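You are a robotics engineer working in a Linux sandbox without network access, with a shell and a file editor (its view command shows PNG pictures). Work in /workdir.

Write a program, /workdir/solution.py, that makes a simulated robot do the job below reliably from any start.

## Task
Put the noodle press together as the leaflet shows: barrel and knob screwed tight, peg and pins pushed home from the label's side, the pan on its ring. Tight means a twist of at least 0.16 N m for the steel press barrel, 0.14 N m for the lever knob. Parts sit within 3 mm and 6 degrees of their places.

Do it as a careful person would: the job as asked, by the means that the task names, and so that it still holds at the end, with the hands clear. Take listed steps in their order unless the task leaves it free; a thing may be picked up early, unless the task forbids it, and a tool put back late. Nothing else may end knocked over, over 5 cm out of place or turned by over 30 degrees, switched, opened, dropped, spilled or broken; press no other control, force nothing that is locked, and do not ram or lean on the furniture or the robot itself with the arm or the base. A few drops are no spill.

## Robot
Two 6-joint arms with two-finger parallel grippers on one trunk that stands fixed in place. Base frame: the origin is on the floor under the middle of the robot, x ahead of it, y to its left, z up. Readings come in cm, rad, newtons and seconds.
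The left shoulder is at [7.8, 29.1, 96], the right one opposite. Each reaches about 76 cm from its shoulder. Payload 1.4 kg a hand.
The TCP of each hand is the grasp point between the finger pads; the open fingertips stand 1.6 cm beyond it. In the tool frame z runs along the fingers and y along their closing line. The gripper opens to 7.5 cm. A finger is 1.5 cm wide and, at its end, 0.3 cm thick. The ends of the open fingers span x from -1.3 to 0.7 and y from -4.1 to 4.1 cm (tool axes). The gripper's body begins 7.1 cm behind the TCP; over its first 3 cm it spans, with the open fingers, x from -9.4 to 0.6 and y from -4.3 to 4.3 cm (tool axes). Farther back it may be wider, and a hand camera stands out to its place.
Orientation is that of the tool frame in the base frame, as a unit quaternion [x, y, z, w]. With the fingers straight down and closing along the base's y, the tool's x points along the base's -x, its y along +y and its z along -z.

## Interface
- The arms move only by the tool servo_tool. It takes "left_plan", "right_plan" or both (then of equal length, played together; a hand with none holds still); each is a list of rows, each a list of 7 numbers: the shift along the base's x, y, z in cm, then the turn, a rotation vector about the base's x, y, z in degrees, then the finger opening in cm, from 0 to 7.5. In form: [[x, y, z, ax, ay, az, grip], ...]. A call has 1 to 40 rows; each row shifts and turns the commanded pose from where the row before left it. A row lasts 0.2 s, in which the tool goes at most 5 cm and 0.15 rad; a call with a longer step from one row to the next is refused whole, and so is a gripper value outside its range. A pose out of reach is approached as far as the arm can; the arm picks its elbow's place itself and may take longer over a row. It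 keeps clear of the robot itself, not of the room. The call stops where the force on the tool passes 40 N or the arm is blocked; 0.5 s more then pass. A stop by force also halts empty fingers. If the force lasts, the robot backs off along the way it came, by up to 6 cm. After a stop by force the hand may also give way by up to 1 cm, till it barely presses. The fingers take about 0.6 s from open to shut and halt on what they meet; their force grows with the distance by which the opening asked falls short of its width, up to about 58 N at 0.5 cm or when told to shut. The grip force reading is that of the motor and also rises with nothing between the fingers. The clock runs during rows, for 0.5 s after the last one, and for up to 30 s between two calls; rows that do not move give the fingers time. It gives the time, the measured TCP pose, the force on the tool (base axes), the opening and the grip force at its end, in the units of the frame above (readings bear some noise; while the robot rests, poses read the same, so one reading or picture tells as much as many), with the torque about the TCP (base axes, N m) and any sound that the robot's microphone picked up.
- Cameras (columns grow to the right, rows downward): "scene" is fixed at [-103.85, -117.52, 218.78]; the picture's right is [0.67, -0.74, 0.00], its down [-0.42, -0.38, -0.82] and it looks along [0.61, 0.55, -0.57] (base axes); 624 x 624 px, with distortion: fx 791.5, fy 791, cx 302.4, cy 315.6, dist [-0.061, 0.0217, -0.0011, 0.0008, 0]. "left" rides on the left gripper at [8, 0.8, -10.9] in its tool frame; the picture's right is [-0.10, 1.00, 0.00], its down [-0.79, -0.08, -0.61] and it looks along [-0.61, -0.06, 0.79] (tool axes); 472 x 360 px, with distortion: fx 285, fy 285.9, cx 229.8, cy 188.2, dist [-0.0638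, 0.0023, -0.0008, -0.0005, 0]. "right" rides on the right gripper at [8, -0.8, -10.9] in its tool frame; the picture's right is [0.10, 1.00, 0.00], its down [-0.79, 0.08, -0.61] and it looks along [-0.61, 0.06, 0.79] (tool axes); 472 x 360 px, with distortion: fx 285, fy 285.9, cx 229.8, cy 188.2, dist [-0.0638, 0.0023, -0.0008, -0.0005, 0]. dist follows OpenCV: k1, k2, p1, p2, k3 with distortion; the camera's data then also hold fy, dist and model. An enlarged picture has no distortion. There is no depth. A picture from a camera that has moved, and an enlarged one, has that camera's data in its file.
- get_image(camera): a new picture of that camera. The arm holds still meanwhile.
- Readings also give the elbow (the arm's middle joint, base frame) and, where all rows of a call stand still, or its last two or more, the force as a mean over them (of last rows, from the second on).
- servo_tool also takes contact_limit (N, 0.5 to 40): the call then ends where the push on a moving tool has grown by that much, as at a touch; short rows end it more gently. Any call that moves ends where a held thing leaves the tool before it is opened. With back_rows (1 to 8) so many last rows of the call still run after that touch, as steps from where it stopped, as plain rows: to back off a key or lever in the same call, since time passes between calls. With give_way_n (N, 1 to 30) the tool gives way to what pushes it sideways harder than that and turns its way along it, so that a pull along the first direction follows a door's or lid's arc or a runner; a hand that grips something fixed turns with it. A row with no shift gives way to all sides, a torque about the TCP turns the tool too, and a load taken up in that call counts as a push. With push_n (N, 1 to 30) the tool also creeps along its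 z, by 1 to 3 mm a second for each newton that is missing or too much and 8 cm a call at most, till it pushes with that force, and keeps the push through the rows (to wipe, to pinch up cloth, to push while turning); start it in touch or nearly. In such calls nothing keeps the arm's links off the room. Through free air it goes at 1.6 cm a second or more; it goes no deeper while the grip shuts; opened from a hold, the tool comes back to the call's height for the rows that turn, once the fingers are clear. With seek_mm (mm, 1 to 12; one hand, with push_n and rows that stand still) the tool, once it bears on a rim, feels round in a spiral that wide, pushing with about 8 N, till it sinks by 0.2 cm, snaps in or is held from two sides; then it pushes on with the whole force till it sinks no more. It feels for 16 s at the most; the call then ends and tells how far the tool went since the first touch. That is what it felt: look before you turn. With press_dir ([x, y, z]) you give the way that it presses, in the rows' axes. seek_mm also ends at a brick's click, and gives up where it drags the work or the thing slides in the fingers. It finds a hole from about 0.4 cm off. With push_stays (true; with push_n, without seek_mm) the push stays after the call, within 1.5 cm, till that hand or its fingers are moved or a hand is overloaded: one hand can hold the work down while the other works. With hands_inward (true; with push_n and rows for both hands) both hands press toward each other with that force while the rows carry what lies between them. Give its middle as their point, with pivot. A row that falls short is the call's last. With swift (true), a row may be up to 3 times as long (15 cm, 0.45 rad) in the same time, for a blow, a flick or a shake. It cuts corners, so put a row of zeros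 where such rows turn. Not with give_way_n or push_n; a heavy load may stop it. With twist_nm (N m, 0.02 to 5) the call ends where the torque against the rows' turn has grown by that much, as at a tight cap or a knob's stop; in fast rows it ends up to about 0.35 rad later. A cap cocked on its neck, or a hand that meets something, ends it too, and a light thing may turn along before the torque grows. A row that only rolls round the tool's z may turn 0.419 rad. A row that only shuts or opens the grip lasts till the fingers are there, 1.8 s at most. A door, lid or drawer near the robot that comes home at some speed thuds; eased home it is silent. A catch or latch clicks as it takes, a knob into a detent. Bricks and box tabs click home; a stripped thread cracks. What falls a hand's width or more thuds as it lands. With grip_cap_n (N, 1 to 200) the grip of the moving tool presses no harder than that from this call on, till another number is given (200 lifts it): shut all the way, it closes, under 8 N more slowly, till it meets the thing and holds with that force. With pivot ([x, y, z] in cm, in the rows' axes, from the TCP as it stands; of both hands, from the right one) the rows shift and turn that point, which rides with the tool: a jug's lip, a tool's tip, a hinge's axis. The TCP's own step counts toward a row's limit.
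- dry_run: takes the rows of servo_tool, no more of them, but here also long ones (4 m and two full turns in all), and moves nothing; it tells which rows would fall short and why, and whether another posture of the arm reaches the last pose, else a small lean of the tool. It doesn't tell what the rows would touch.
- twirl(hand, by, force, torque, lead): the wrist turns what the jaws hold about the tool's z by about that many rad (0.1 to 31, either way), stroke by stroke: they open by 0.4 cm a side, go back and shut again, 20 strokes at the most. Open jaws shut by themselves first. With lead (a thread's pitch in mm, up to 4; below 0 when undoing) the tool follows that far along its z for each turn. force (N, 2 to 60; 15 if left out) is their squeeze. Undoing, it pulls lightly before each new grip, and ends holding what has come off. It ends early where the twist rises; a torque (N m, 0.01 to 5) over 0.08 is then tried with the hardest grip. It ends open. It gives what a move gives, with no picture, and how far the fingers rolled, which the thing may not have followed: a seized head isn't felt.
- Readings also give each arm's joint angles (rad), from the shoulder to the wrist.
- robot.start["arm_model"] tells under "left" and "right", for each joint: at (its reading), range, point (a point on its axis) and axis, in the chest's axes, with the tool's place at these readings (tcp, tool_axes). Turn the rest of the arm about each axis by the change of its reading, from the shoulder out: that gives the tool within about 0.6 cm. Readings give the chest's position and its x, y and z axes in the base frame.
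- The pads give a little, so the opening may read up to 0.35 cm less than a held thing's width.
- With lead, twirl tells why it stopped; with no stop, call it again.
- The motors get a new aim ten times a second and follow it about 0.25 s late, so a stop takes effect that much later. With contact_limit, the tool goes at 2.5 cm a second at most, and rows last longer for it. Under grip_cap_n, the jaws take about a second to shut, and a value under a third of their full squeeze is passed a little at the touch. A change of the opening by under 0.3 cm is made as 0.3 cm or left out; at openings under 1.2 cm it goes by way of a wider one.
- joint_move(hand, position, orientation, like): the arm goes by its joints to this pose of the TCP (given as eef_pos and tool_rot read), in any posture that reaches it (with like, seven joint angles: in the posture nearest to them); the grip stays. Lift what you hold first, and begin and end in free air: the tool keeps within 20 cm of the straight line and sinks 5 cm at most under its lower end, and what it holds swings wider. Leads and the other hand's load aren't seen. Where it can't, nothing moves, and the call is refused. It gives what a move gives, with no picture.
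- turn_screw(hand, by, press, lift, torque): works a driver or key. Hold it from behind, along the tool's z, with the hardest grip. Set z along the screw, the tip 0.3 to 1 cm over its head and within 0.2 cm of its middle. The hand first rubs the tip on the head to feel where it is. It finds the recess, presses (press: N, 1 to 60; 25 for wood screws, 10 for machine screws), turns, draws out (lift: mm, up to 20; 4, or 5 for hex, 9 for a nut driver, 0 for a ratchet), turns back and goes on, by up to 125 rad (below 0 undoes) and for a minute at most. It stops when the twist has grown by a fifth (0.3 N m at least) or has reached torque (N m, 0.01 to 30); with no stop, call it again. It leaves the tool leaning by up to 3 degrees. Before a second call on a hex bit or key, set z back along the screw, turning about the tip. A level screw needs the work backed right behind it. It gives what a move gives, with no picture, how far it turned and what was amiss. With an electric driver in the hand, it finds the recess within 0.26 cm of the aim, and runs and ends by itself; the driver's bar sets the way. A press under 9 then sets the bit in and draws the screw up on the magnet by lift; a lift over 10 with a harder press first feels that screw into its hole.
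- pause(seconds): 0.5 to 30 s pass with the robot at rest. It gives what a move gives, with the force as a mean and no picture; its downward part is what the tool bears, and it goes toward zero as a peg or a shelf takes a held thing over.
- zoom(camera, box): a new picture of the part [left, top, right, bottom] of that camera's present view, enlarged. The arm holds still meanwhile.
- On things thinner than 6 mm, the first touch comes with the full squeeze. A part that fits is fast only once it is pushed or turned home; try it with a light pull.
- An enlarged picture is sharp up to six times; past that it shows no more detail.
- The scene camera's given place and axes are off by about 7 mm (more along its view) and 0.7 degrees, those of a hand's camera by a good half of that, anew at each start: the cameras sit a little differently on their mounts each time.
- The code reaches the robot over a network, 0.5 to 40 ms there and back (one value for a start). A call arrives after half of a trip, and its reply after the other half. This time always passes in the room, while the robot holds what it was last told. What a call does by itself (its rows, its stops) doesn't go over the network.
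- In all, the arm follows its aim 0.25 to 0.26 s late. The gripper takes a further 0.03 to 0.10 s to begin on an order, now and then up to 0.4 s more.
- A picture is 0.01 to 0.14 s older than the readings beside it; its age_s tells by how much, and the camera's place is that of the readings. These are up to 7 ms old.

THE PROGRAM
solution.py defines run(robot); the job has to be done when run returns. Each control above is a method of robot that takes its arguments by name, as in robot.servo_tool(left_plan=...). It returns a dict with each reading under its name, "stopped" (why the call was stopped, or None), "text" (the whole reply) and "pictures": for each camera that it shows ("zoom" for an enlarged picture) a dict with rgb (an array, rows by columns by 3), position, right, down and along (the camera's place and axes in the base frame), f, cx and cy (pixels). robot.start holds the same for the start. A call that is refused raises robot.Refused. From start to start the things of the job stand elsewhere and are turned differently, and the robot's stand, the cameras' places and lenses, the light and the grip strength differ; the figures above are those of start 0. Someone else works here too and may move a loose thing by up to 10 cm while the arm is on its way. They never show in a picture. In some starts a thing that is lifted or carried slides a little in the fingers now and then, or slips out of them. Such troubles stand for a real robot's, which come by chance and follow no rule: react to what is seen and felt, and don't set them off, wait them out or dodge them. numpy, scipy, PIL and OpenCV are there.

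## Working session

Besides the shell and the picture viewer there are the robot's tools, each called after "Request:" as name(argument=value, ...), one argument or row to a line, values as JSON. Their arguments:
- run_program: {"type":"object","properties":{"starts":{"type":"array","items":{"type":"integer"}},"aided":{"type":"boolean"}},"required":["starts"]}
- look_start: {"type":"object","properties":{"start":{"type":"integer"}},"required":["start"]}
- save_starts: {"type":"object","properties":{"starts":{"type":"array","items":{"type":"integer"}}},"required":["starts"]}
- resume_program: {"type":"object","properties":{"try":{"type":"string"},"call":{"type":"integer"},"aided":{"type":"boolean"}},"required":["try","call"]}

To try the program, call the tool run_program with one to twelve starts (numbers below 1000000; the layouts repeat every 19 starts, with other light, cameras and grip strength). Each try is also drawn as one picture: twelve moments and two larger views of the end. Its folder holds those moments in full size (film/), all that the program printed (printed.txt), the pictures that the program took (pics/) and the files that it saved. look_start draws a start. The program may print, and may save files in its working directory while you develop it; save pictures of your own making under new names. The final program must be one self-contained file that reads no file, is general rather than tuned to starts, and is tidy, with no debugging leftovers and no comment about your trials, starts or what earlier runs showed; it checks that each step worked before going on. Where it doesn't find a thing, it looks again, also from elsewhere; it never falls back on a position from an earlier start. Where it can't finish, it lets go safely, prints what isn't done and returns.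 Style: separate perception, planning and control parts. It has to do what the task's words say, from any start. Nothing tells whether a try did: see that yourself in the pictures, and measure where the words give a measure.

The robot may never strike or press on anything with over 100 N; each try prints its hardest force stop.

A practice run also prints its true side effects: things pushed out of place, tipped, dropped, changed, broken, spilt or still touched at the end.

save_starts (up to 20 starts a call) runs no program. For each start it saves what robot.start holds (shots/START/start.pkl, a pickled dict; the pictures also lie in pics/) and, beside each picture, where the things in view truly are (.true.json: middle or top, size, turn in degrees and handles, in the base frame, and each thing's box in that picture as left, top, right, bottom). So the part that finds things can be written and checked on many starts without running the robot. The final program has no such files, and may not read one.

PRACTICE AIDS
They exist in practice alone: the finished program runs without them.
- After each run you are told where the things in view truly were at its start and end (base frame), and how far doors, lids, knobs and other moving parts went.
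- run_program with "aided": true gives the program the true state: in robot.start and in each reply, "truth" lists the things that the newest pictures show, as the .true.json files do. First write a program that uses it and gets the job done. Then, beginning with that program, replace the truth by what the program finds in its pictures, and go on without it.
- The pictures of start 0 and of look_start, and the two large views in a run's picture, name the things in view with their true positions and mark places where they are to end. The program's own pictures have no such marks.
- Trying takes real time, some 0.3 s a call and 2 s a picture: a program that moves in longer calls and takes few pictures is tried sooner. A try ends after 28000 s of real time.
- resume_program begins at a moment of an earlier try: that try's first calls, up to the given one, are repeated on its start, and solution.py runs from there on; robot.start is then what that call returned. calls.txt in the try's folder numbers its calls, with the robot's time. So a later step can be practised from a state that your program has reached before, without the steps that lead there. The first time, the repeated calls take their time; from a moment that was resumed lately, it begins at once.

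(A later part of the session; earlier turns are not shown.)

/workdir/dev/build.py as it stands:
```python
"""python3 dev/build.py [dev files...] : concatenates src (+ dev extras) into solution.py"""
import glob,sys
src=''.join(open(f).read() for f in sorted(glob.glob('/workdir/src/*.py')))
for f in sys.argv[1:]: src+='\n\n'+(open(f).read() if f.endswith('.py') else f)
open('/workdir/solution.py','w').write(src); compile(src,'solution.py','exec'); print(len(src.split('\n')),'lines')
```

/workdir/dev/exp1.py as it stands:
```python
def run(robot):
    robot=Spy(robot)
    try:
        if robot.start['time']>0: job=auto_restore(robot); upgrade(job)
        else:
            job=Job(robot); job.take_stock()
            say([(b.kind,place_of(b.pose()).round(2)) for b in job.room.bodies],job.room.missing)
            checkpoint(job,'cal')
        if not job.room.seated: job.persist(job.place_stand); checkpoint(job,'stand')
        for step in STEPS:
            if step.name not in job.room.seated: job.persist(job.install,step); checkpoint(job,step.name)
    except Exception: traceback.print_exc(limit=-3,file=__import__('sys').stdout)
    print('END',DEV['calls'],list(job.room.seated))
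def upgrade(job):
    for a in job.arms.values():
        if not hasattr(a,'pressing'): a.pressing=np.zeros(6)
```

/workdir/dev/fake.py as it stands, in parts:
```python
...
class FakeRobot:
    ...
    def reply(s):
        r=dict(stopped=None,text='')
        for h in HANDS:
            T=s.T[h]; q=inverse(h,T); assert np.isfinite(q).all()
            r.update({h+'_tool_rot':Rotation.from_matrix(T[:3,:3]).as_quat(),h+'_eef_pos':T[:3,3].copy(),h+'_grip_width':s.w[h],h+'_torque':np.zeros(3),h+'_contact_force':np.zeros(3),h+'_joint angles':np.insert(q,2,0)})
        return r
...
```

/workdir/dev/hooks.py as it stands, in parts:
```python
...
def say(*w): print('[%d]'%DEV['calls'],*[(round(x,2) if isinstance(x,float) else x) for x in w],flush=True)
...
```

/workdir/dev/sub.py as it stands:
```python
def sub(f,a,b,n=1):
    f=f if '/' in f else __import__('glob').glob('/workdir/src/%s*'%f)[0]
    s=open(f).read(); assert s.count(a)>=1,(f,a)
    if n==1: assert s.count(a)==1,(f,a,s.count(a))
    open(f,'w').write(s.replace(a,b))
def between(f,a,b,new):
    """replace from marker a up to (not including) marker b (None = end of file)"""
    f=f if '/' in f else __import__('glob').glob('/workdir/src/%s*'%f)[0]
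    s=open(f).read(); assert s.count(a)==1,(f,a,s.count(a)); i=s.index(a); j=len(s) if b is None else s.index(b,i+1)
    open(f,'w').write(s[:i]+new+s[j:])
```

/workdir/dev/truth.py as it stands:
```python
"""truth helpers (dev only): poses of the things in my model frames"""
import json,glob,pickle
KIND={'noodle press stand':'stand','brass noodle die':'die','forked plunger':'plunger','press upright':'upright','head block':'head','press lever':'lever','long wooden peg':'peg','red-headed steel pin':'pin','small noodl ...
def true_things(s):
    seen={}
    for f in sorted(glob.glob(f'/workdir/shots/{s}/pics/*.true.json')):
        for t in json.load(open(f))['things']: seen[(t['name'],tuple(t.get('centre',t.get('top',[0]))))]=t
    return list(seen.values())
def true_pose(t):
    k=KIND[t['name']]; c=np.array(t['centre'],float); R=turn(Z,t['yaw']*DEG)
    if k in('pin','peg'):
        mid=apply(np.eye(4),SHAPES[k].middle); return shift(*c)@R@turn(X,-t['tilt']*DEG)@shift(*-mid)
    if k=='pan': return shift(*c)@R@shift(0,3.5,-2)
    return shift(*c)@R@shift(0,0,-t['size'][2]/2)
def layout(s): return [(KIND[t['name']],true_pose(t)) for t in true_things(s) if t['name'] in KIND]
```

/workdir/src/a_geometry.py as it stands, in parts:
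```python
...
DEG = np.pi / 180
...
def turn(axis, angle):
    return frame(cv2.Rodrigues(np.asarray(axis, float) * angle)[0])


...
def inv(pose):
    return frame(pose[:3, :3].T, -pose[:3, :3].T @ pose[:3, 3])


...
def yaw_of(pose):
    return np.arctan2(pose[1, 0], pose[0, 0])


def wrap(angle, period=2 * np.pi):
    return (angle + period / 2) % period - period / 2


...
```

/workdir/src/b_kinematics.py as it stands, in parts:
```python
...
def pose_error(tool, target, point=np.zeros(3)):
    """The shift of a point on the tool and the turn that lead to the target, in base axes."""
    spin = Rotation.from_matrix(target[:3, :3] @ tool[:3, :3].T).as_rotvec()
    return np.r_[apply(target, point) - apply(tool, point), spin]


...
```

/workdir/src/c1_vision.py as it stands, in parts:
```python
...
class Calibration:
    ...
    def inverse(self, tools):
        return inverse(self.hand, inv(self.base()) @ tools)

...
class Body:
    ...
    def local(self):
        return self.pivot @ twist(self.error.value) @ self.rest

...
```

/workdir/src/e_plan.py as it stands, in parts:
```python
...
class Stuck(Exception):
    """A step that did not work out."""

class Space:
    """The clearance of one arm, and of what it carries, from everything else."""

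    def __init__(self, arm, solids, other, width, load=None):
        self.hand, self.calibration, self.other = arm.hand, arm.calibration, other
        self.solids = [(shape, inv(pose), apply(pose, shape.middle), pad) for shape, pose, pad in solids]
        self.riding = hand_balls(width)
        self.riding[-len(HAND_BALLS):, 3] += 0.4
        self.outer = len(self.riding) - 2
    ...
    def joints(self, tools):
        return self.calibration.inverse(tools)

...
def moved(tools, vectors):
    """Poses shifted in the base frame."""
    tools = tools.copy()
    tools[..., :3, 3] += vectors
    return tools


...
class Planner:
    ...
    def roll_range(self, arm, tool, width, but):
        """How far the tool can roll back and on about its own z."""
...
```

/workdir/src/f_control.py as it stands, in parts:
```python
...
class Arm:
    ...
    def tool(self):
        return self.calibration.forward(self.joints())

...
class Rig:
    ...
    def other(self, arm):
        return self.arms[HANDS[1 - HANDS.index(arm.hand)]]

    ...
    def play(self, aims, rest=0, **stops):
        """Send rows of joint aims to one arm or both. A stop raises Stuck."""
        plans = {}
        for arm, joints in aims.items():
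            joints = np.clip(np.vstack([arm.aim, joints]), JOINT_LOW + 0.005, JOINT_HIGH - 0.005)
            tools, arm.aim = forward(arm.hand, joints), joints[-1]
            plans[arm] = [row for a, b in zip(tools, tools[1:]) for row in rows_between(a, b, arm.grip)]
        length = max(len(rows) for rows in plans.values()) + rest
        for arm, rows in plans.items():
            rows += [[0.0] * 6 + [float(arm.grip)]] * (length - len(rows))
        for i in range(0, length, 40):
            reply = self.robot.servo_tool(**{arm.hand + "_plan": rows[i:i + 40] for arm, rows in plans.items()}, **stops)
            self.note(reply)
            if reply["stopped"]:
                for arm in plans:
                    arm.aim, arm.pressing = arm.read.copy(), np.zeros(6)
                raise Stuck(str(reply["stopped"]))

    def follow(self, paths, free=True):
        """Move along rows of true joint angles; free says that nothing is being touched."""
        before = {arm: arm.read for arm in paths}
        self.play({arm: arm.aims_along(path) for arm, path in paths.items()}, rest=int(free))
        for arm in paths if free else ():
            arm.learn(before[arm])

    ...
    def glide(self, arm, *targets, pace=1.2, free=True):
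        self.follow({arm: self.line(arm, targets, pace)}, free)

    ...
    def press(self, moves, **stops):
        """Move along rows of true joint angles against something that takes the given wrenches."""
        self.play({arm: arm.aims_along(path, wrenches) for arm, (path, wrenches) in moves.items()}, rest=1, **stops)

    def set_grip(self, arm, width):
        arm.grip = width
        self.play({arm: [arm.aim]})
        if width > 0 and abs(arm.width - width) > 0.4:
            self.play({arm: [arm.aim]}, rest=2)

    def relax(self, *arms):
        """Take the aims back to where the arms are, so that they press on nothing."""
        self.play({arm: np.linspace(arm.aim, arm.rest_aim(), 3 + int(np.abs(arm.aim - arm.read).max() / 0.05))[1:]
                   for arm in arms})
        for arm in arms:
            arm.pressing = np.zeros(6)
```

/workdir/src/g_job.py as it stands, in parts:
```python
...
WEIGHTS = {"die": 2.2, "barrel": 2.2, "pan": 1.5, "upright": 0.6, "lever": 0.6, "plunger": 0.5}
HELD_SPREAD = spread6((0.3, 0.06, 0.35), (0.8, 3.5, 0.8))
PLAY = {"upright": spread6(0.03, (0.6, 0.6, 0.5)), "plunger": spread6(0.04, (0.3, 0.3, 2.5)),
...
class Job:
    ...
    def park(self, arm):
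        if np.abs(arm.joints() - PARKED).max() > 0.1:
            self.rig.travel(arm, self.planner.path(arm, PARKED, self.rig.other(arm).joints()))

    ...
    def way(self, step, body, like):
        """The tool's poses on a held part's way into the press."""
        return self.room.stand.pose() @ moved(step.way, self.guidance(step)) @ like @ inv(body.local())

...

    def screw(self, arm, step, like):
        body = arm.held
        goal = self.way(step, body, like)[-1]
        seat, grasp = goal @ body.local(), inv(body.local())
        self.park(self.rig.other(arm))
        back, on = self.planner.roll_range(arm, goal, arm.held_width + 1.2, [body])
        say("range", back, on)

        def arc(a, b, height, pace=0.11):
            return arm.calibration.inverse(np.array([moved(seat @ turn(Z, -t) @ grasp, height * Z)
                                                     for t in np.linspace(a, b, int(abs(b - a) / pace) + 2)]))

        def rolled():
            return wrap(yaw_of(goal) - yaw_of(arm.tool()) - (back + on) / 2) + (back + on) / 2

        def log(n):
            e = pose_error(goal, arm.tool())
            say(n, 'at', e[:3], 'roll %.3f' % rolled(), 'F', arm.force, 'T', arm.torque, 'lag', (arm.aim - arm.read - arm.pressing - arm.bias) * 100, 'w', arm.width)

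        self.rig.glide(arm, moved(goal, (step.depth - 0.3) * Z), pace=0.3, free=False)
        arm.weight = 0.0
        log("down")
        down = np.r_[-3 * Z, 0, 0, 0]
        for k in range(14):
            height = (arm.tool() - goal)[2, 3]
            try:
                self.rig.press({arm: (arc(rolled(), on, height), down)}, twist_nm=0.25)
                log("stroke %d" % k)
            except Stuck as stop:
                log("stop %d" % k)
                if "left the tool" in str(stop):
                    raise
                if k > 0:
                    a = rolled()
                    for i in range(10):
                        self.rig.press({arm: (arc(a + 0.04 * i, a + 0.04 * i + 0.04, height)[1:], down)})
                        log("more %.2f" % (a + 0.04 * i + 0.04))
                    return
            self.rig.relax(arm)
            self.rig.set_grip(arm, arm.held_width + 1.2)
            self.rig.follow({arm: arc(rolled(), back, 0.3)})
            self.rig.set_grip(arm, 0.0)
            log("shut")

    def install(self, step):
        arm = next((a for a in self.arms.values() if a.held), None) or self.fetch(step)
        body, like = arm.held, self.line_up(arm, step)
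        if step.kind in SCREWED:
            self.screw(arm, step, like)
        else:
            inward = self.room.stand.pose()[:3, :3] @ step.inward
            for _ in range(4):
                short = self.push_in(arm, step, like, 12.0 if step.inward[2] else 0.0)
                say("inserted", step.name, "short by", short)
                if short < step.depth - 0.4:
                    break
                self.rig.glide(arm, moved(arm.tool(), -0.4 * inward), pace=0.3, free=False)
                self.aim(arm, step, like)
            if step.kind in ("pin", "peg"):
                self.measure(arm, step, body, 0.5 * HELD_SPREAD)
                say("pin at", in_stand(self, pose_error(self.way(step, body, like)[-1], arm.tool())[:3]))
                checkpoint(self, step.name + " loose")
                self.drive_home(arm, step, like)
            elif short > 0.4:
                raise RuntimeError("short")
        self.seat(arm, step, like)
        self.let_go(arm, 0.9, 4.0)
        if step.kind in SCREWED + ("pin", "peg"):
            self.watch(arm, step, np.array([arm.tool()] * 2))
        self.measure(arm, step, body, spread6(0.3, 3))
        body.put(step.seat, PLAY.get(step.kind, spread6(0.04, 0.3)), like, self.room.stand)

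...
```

View /workdir/runs/021_start7/film.png

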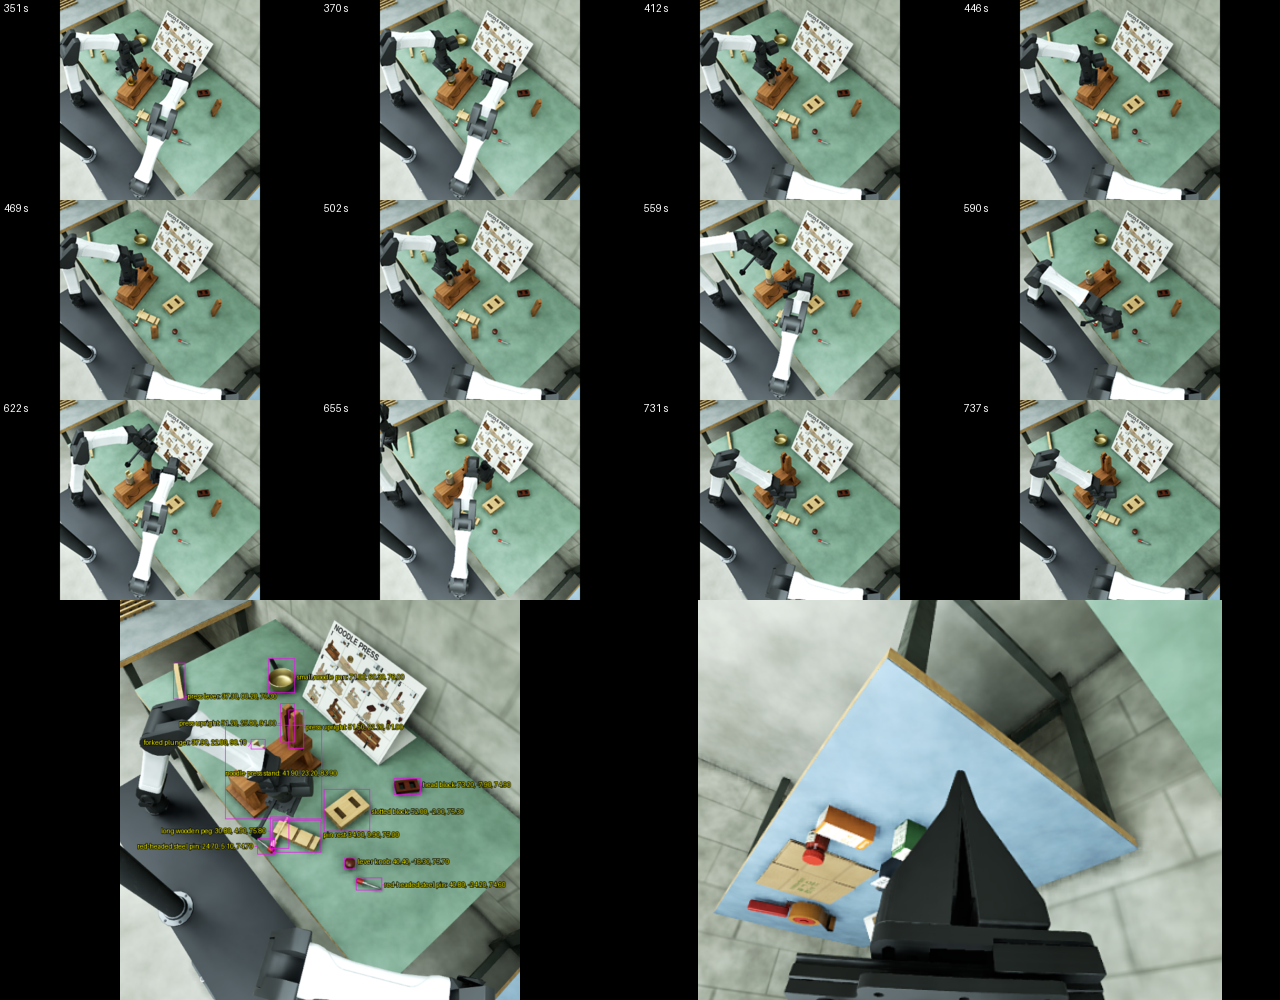

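View /workdir/runs/021_start7/fit_0373_peg.jpg

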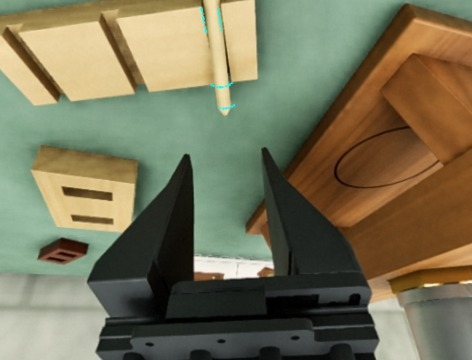

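View /workdir/dev/leaflet.png

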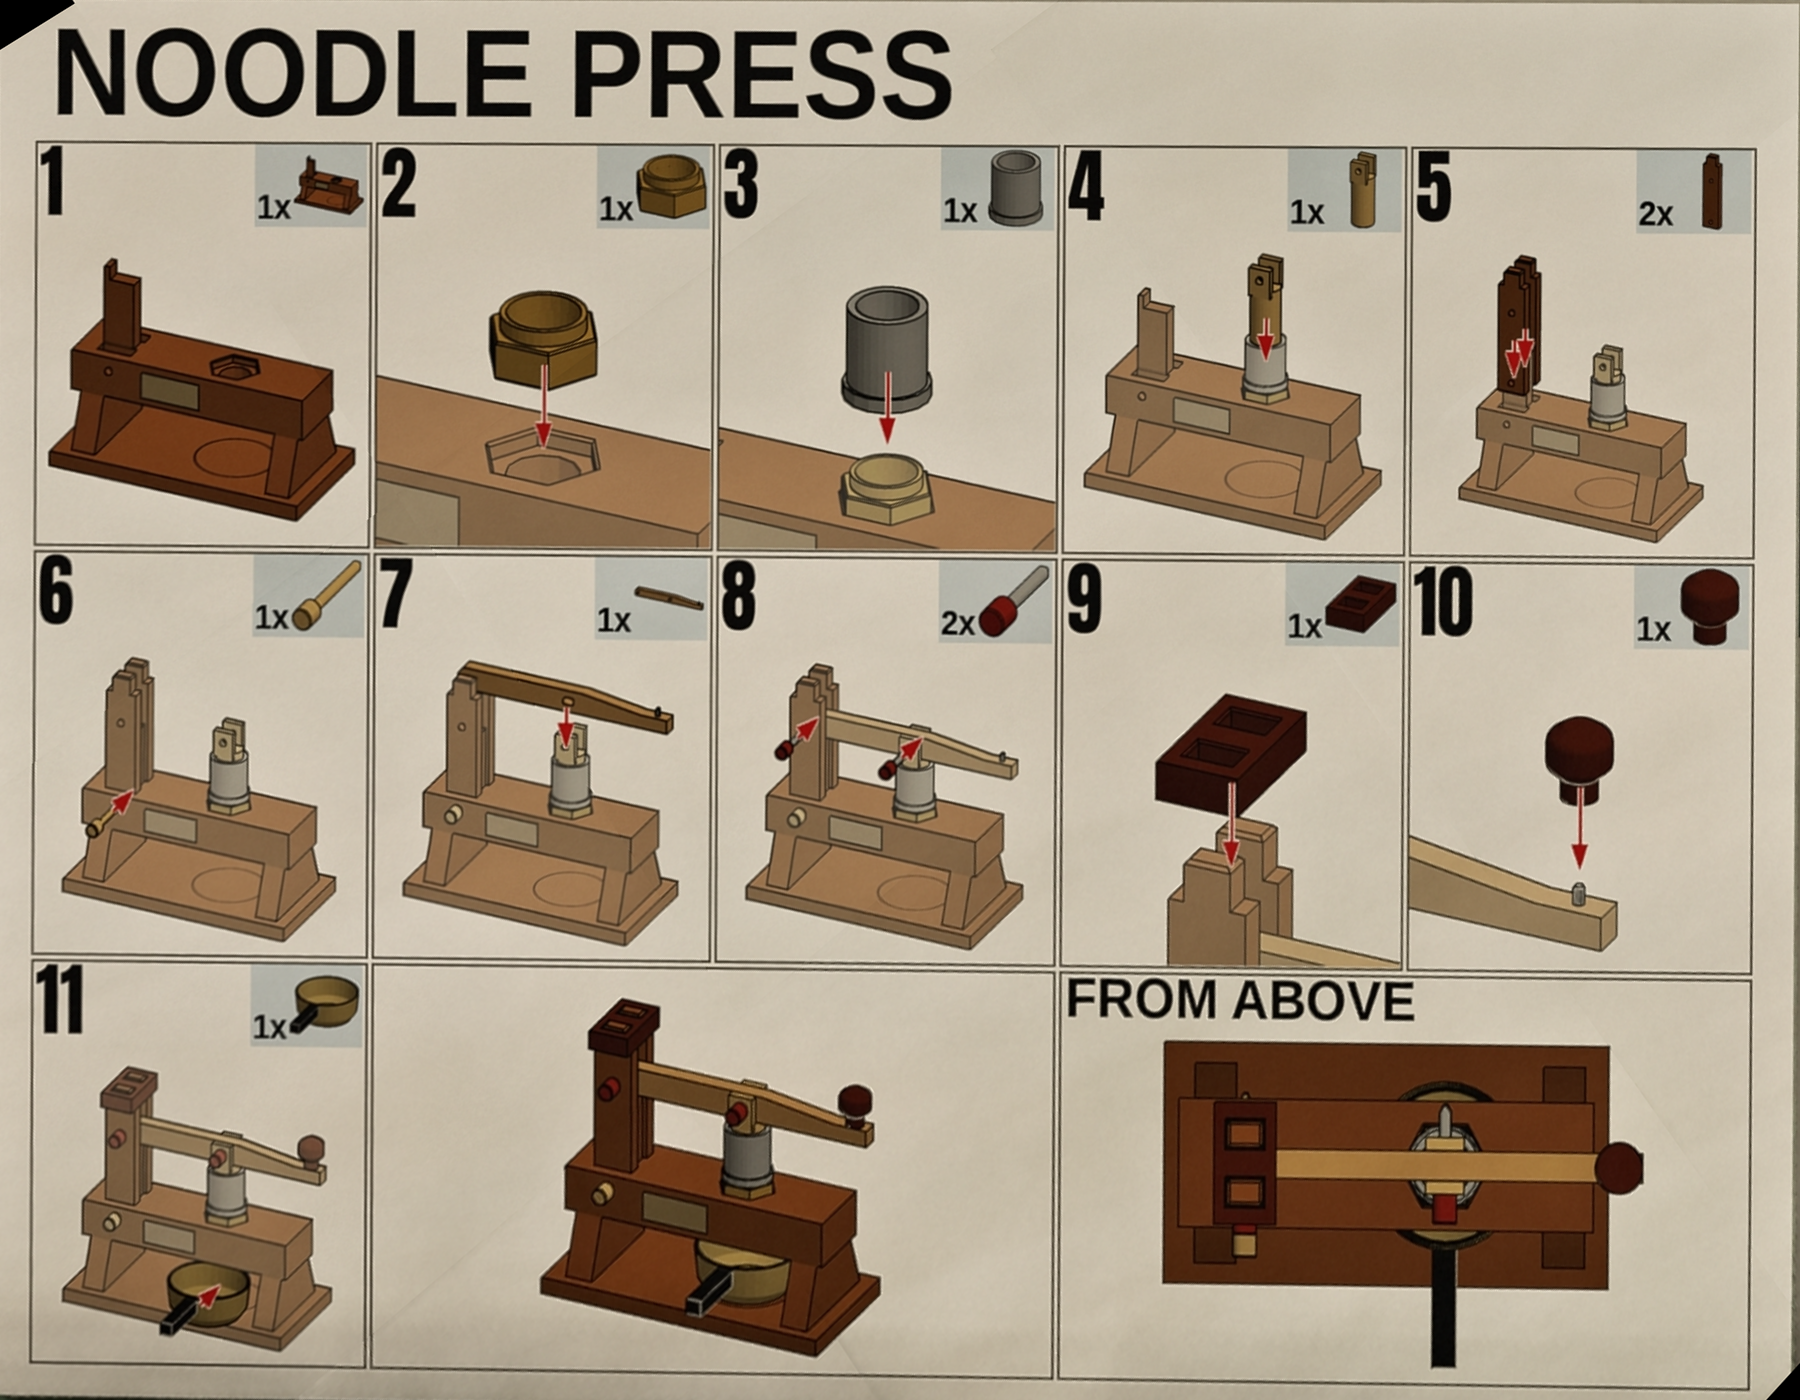

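```bash
cd /workdir
python3 - <<'E'
import numpy as np
exec(open('/workdir/src/a_geometry.py').read()); exec(open('/workdir/dev/truth.py').read())
np.set_printoptions(precision=1,suppress=True,linewidth=200)
for s in range(19):
    L=layout(s); r=[p for k,p in L if k=='rest']
    out=[]
    for k,p in L:
        if k in('peg','pin','rest','stand','lever','head','block'): out.append('%s(%.0f,%.0f,%.1f|%.0f)'%(k,p[0,3],p[1,3],p[2,3]-74,yaw_of(p)/DEG))
    print(s,' '.join(sorted(out)))
E
```

```text
0 block(52,-7,0.0|-90) head(35,3,0.0|-87) lever(28,31,0.0|93) peg(27,11,0.8|-104) pin(29,-23,0.7|-137) pin(58,-26,0.7|82) rest(34,-10,0.0|-90) stand(53,15,-0.0|-87)
1 block(57,-2,0.0|-90) head(68,1,0.0|-164) lever(34,22,0.0|-109) peg(45,-2,0.8|5) pin(48,-19,0.7|-123) pin(54,-12,0.7|-114) rest(40,-5,0.0|-90) stand(54,27,-0.0|94)
2 head(61,-27,0.0|-173) lever(26,15,0.0|-88) peg(41,-13,0.8|-170) pin(31,-18,1.6|-72) pin(50,-26,0.7|-1) rest(33,-17,0.0|-72) stand(55,10,-0.0|77)
3 block(57,3,0.0|-90) head(55,-10,0.0|-9) lever(44,26,0.0|-84) peg(48,-10,0.8|14) pin(31,-11,0.7|-98) pin(37,-0,1.6|-90) rest(40,0,0.0|-90) stand(56,28,-0.0|-90)
4 head(52,-33,0.0|-176) lever(33,47,0.0|112) peg(32,-16,1.6|-96) pin(35,-36,0.7|-176) pin(44,-14,0.7|-180) rest(34,-21,0.0|-96) stand(50,6,-0.0|117)
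5 block(57,-7,0.0|-90) head(75,-16,0.0|-87) lever(37,18,0.0|-97) peg(32,-8,2.6|47) pin(47,-21,0.7|14) pin(52,-31,0.7|-36) rest(40,-10,0.0|-90) stand(58,21,-0.0|87)
6 block(52,-2,0.0|-90) head(75,-10,0.0|-159) lever(38,44,0.0|91) peg(36,-19,0.8|119) pin(37,23,0.7|150) pin(50,-21,0.7|-78) rest(34,-5,0.0|-90) stand(52,24,-0.0|-94)
7 head(73,-8,0.0|-122) lever(35,23,0.0|-128) peg(31,5,1.6|-76) pin(26,3,0.7|16) pin(40,-23,0.7|-149) stand(54,26,-0.0|-91)
8 head(70,-6,0.0|-94) lever(32,33,0.0|-111) peg(28,8,0.8|22) pin(39,-12,0.7|77) pin(46,-14,0.7|23) stand(54,28,-0.0|-64)
9 block(57,3,0.0|-90) head(53,-12,0.0|174) lever(36,56,0.0|81) peg(46,-18,0.8|-12) pin(33,-3,0.7|-165) pin(36,-14,0.7|108) rest(40,0,0.0|-90) stand(54,28,-0.0|-91)
10 block(52,-2,0.0|-90) head(64,-16,0.0|-133) lever(27,18,0.0|-90) peg(38,4,0.8|93) pin(35,-8,1.6|-83) pin(39,-19,0.7|109) rest(37,-8,0.0|-83) stand(53,28,-0.0|90)
11 head(42,-28,0.0|106) lever(30,22,0.0|-93) peg(37,-14,0.8|25) pin(20,-11,0.7|-176) pin(61,-29,0.7|117) rest(30,-15,0.0|-90) stand(45,14,-0.0|-91)
12 block(52,-7,0.0|-90) head(64,-24,0.0|-14) lever(30,19,0.0|-102) peg(38,21,0.8|-171) pin(26,-4,0.7|-123) pin(43,-25,0.7|-43) rest(34,-10,0.0|-90) stand(50,18,-0.0|-90)
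13 head(54,-11,0.0|-100) lever(60,30,0.0|88) peg(31,13,0.8|-8) pin(32,-19,0.7|-10) pin(53,-20,0.7|-141) rest(34,-5,0.0|-90) stand(45,20,-0.0|90)
14 block(47,3,0.0|-90) head(61,12,0.0|9) lever(50,48,0.0|16) peg(28,10,0.8|-85) pin(45,-8,0.7|-69) pin(47,-16,0.7|38) rest(30,0,0.0|-90) stand(48,33,-0.0|0)
15 block(47,-7,0.0|-90) head(58,-16,0.0|-16) lever(39,52,0.0|49) peg(35,-11,0.8|-174) pin(23,4,0.7|18) pin(43,-24,0.7|110) rest(30,-10,0.0|-90) stand(52,24,-0.0|91)
16 block(52,-2,0.0|-90) head(50,-20,0.0|-47) lever(31,25,0.0|-92) peg(28,-5,0.8|-176) pin(28,17,0.7|1) pin(42,-16,0.7|13) rest(34,-5,0.0|-90) stand(51,24,-0.0|40)
17 block(52,-17,0.0|-90) head(68,-24,0.0|-154) lever(33,8,0.0|-111) peg(25,-25,0.8|-31) pin(60,-33,0.7|132) pin(64,-15,0.7|-41) rest(34,-20,0.0|-90) stand(52,7,-0.0|-105)
18 block(52,-7,0.0|-90) head(73,-10,0.0|-104) lever(30,22,0.0|-80) peg(29,-16,0.8|151) pin(38,-26,0.7|112) pin(62,-21,0.7|112) rest(34,-10,0.0|-90) stand(52,12,-0.0|-13)
```

```bash
cd /workdir && python3 - <<'E'
exec(open('dev/sub.py').read())
between('g_','    def screw(self, arm, step, like):','    def install(self, step):','''    def screw(self, arm, step, like):
        """Turn the part on stroke by stroke till it withstands the tightening torque."""
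        body = arm.held
        goal = self.way(step, body, like)[-1]
        seat, grasp, down = goal @ body.local(), inv(body.local()), np.r_[-3 * Z, 0, 0, 0]
        self.park(self.rig.other(arm))
        back, on = self.planner.roll_range(arm, goal, arm.held_width + 1.2, [body])
        say("range", back, on)

        def rolled():
            return wrap(yaw_of(goal) - yaw_of(arm.tool()) - (back + on) / 2) + (back + on) / 2

        def arc(end, pace, height=None):
            height = (arm.tool() - goal)[2, 3] if height is None else height
            angles = np.linspace(rolled(), end, int(abs(end - rolled()) / pace) + 2)
            return arm.calibration.inverse(np.array([moved(seat @ turn(Z, -a) @ grasp, height * Z) for a in angles]))

        def log(n):
            say(n, 'at', pose_error(goal, arm.tool())[:3], 'roll %.3f' % rolled(), 'F', arm.force, 'T', arm.torque, 'w', arm.width)

        self.rig.glide(arm, moved(goal, (step.depth - 0.3) * Z), pace=0.3, free=False)
        arm.weight = 0.0
        log("down")
        for _ in range(16):
            try:
                self.rig.press({arm: (arc(on, 0.05), down)}, twist_nm=0.2)
                log("stroke")
            except Halted:
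                log("halted")
                here = [arm.joints()] * 2
                for torque in np.arange(0.3, 1.5 if step.kind == "knob" else 1.0, 0.15):
                    self.rig.press({arm: (here, down - np.r_[0, 0, 0, torque * Z])})
                    log("torque %.2f" % torque)
                    if arm.torque[2] > TIGHT and step.kind != "knob":
                        break
            if arm.torque[2] > TIGHT:
                return
            self.rig.relax(arm)
            self.rig.set_grip(arm, arm.held_width + 1.2)
            self.rig.follow({arm: arc(back, 0.12, 0.3)})
            self.rig.set_grip(arm, 0.0)
        raise Stuck("the %s does not tighten" % body.kind)

''')
sub('g_','HELD_SPREAD =','TIGHT = 0.38\nHELD_SPREAD =')
sub('e_','''class Space:''','''class Halted(Stuck):
    """A move that the robot ended early."""


class Space:''')
sub('f_','raise Stuck(str(reply["stopped"]))','raise Halted(str(reply["stopped"]))')
sub('f_','A stop raises Stuck','A stop raises Halted')
E
python3 dev/build.py dev/hooks.py dev/exp1.py
```

```text
2476 lines
```

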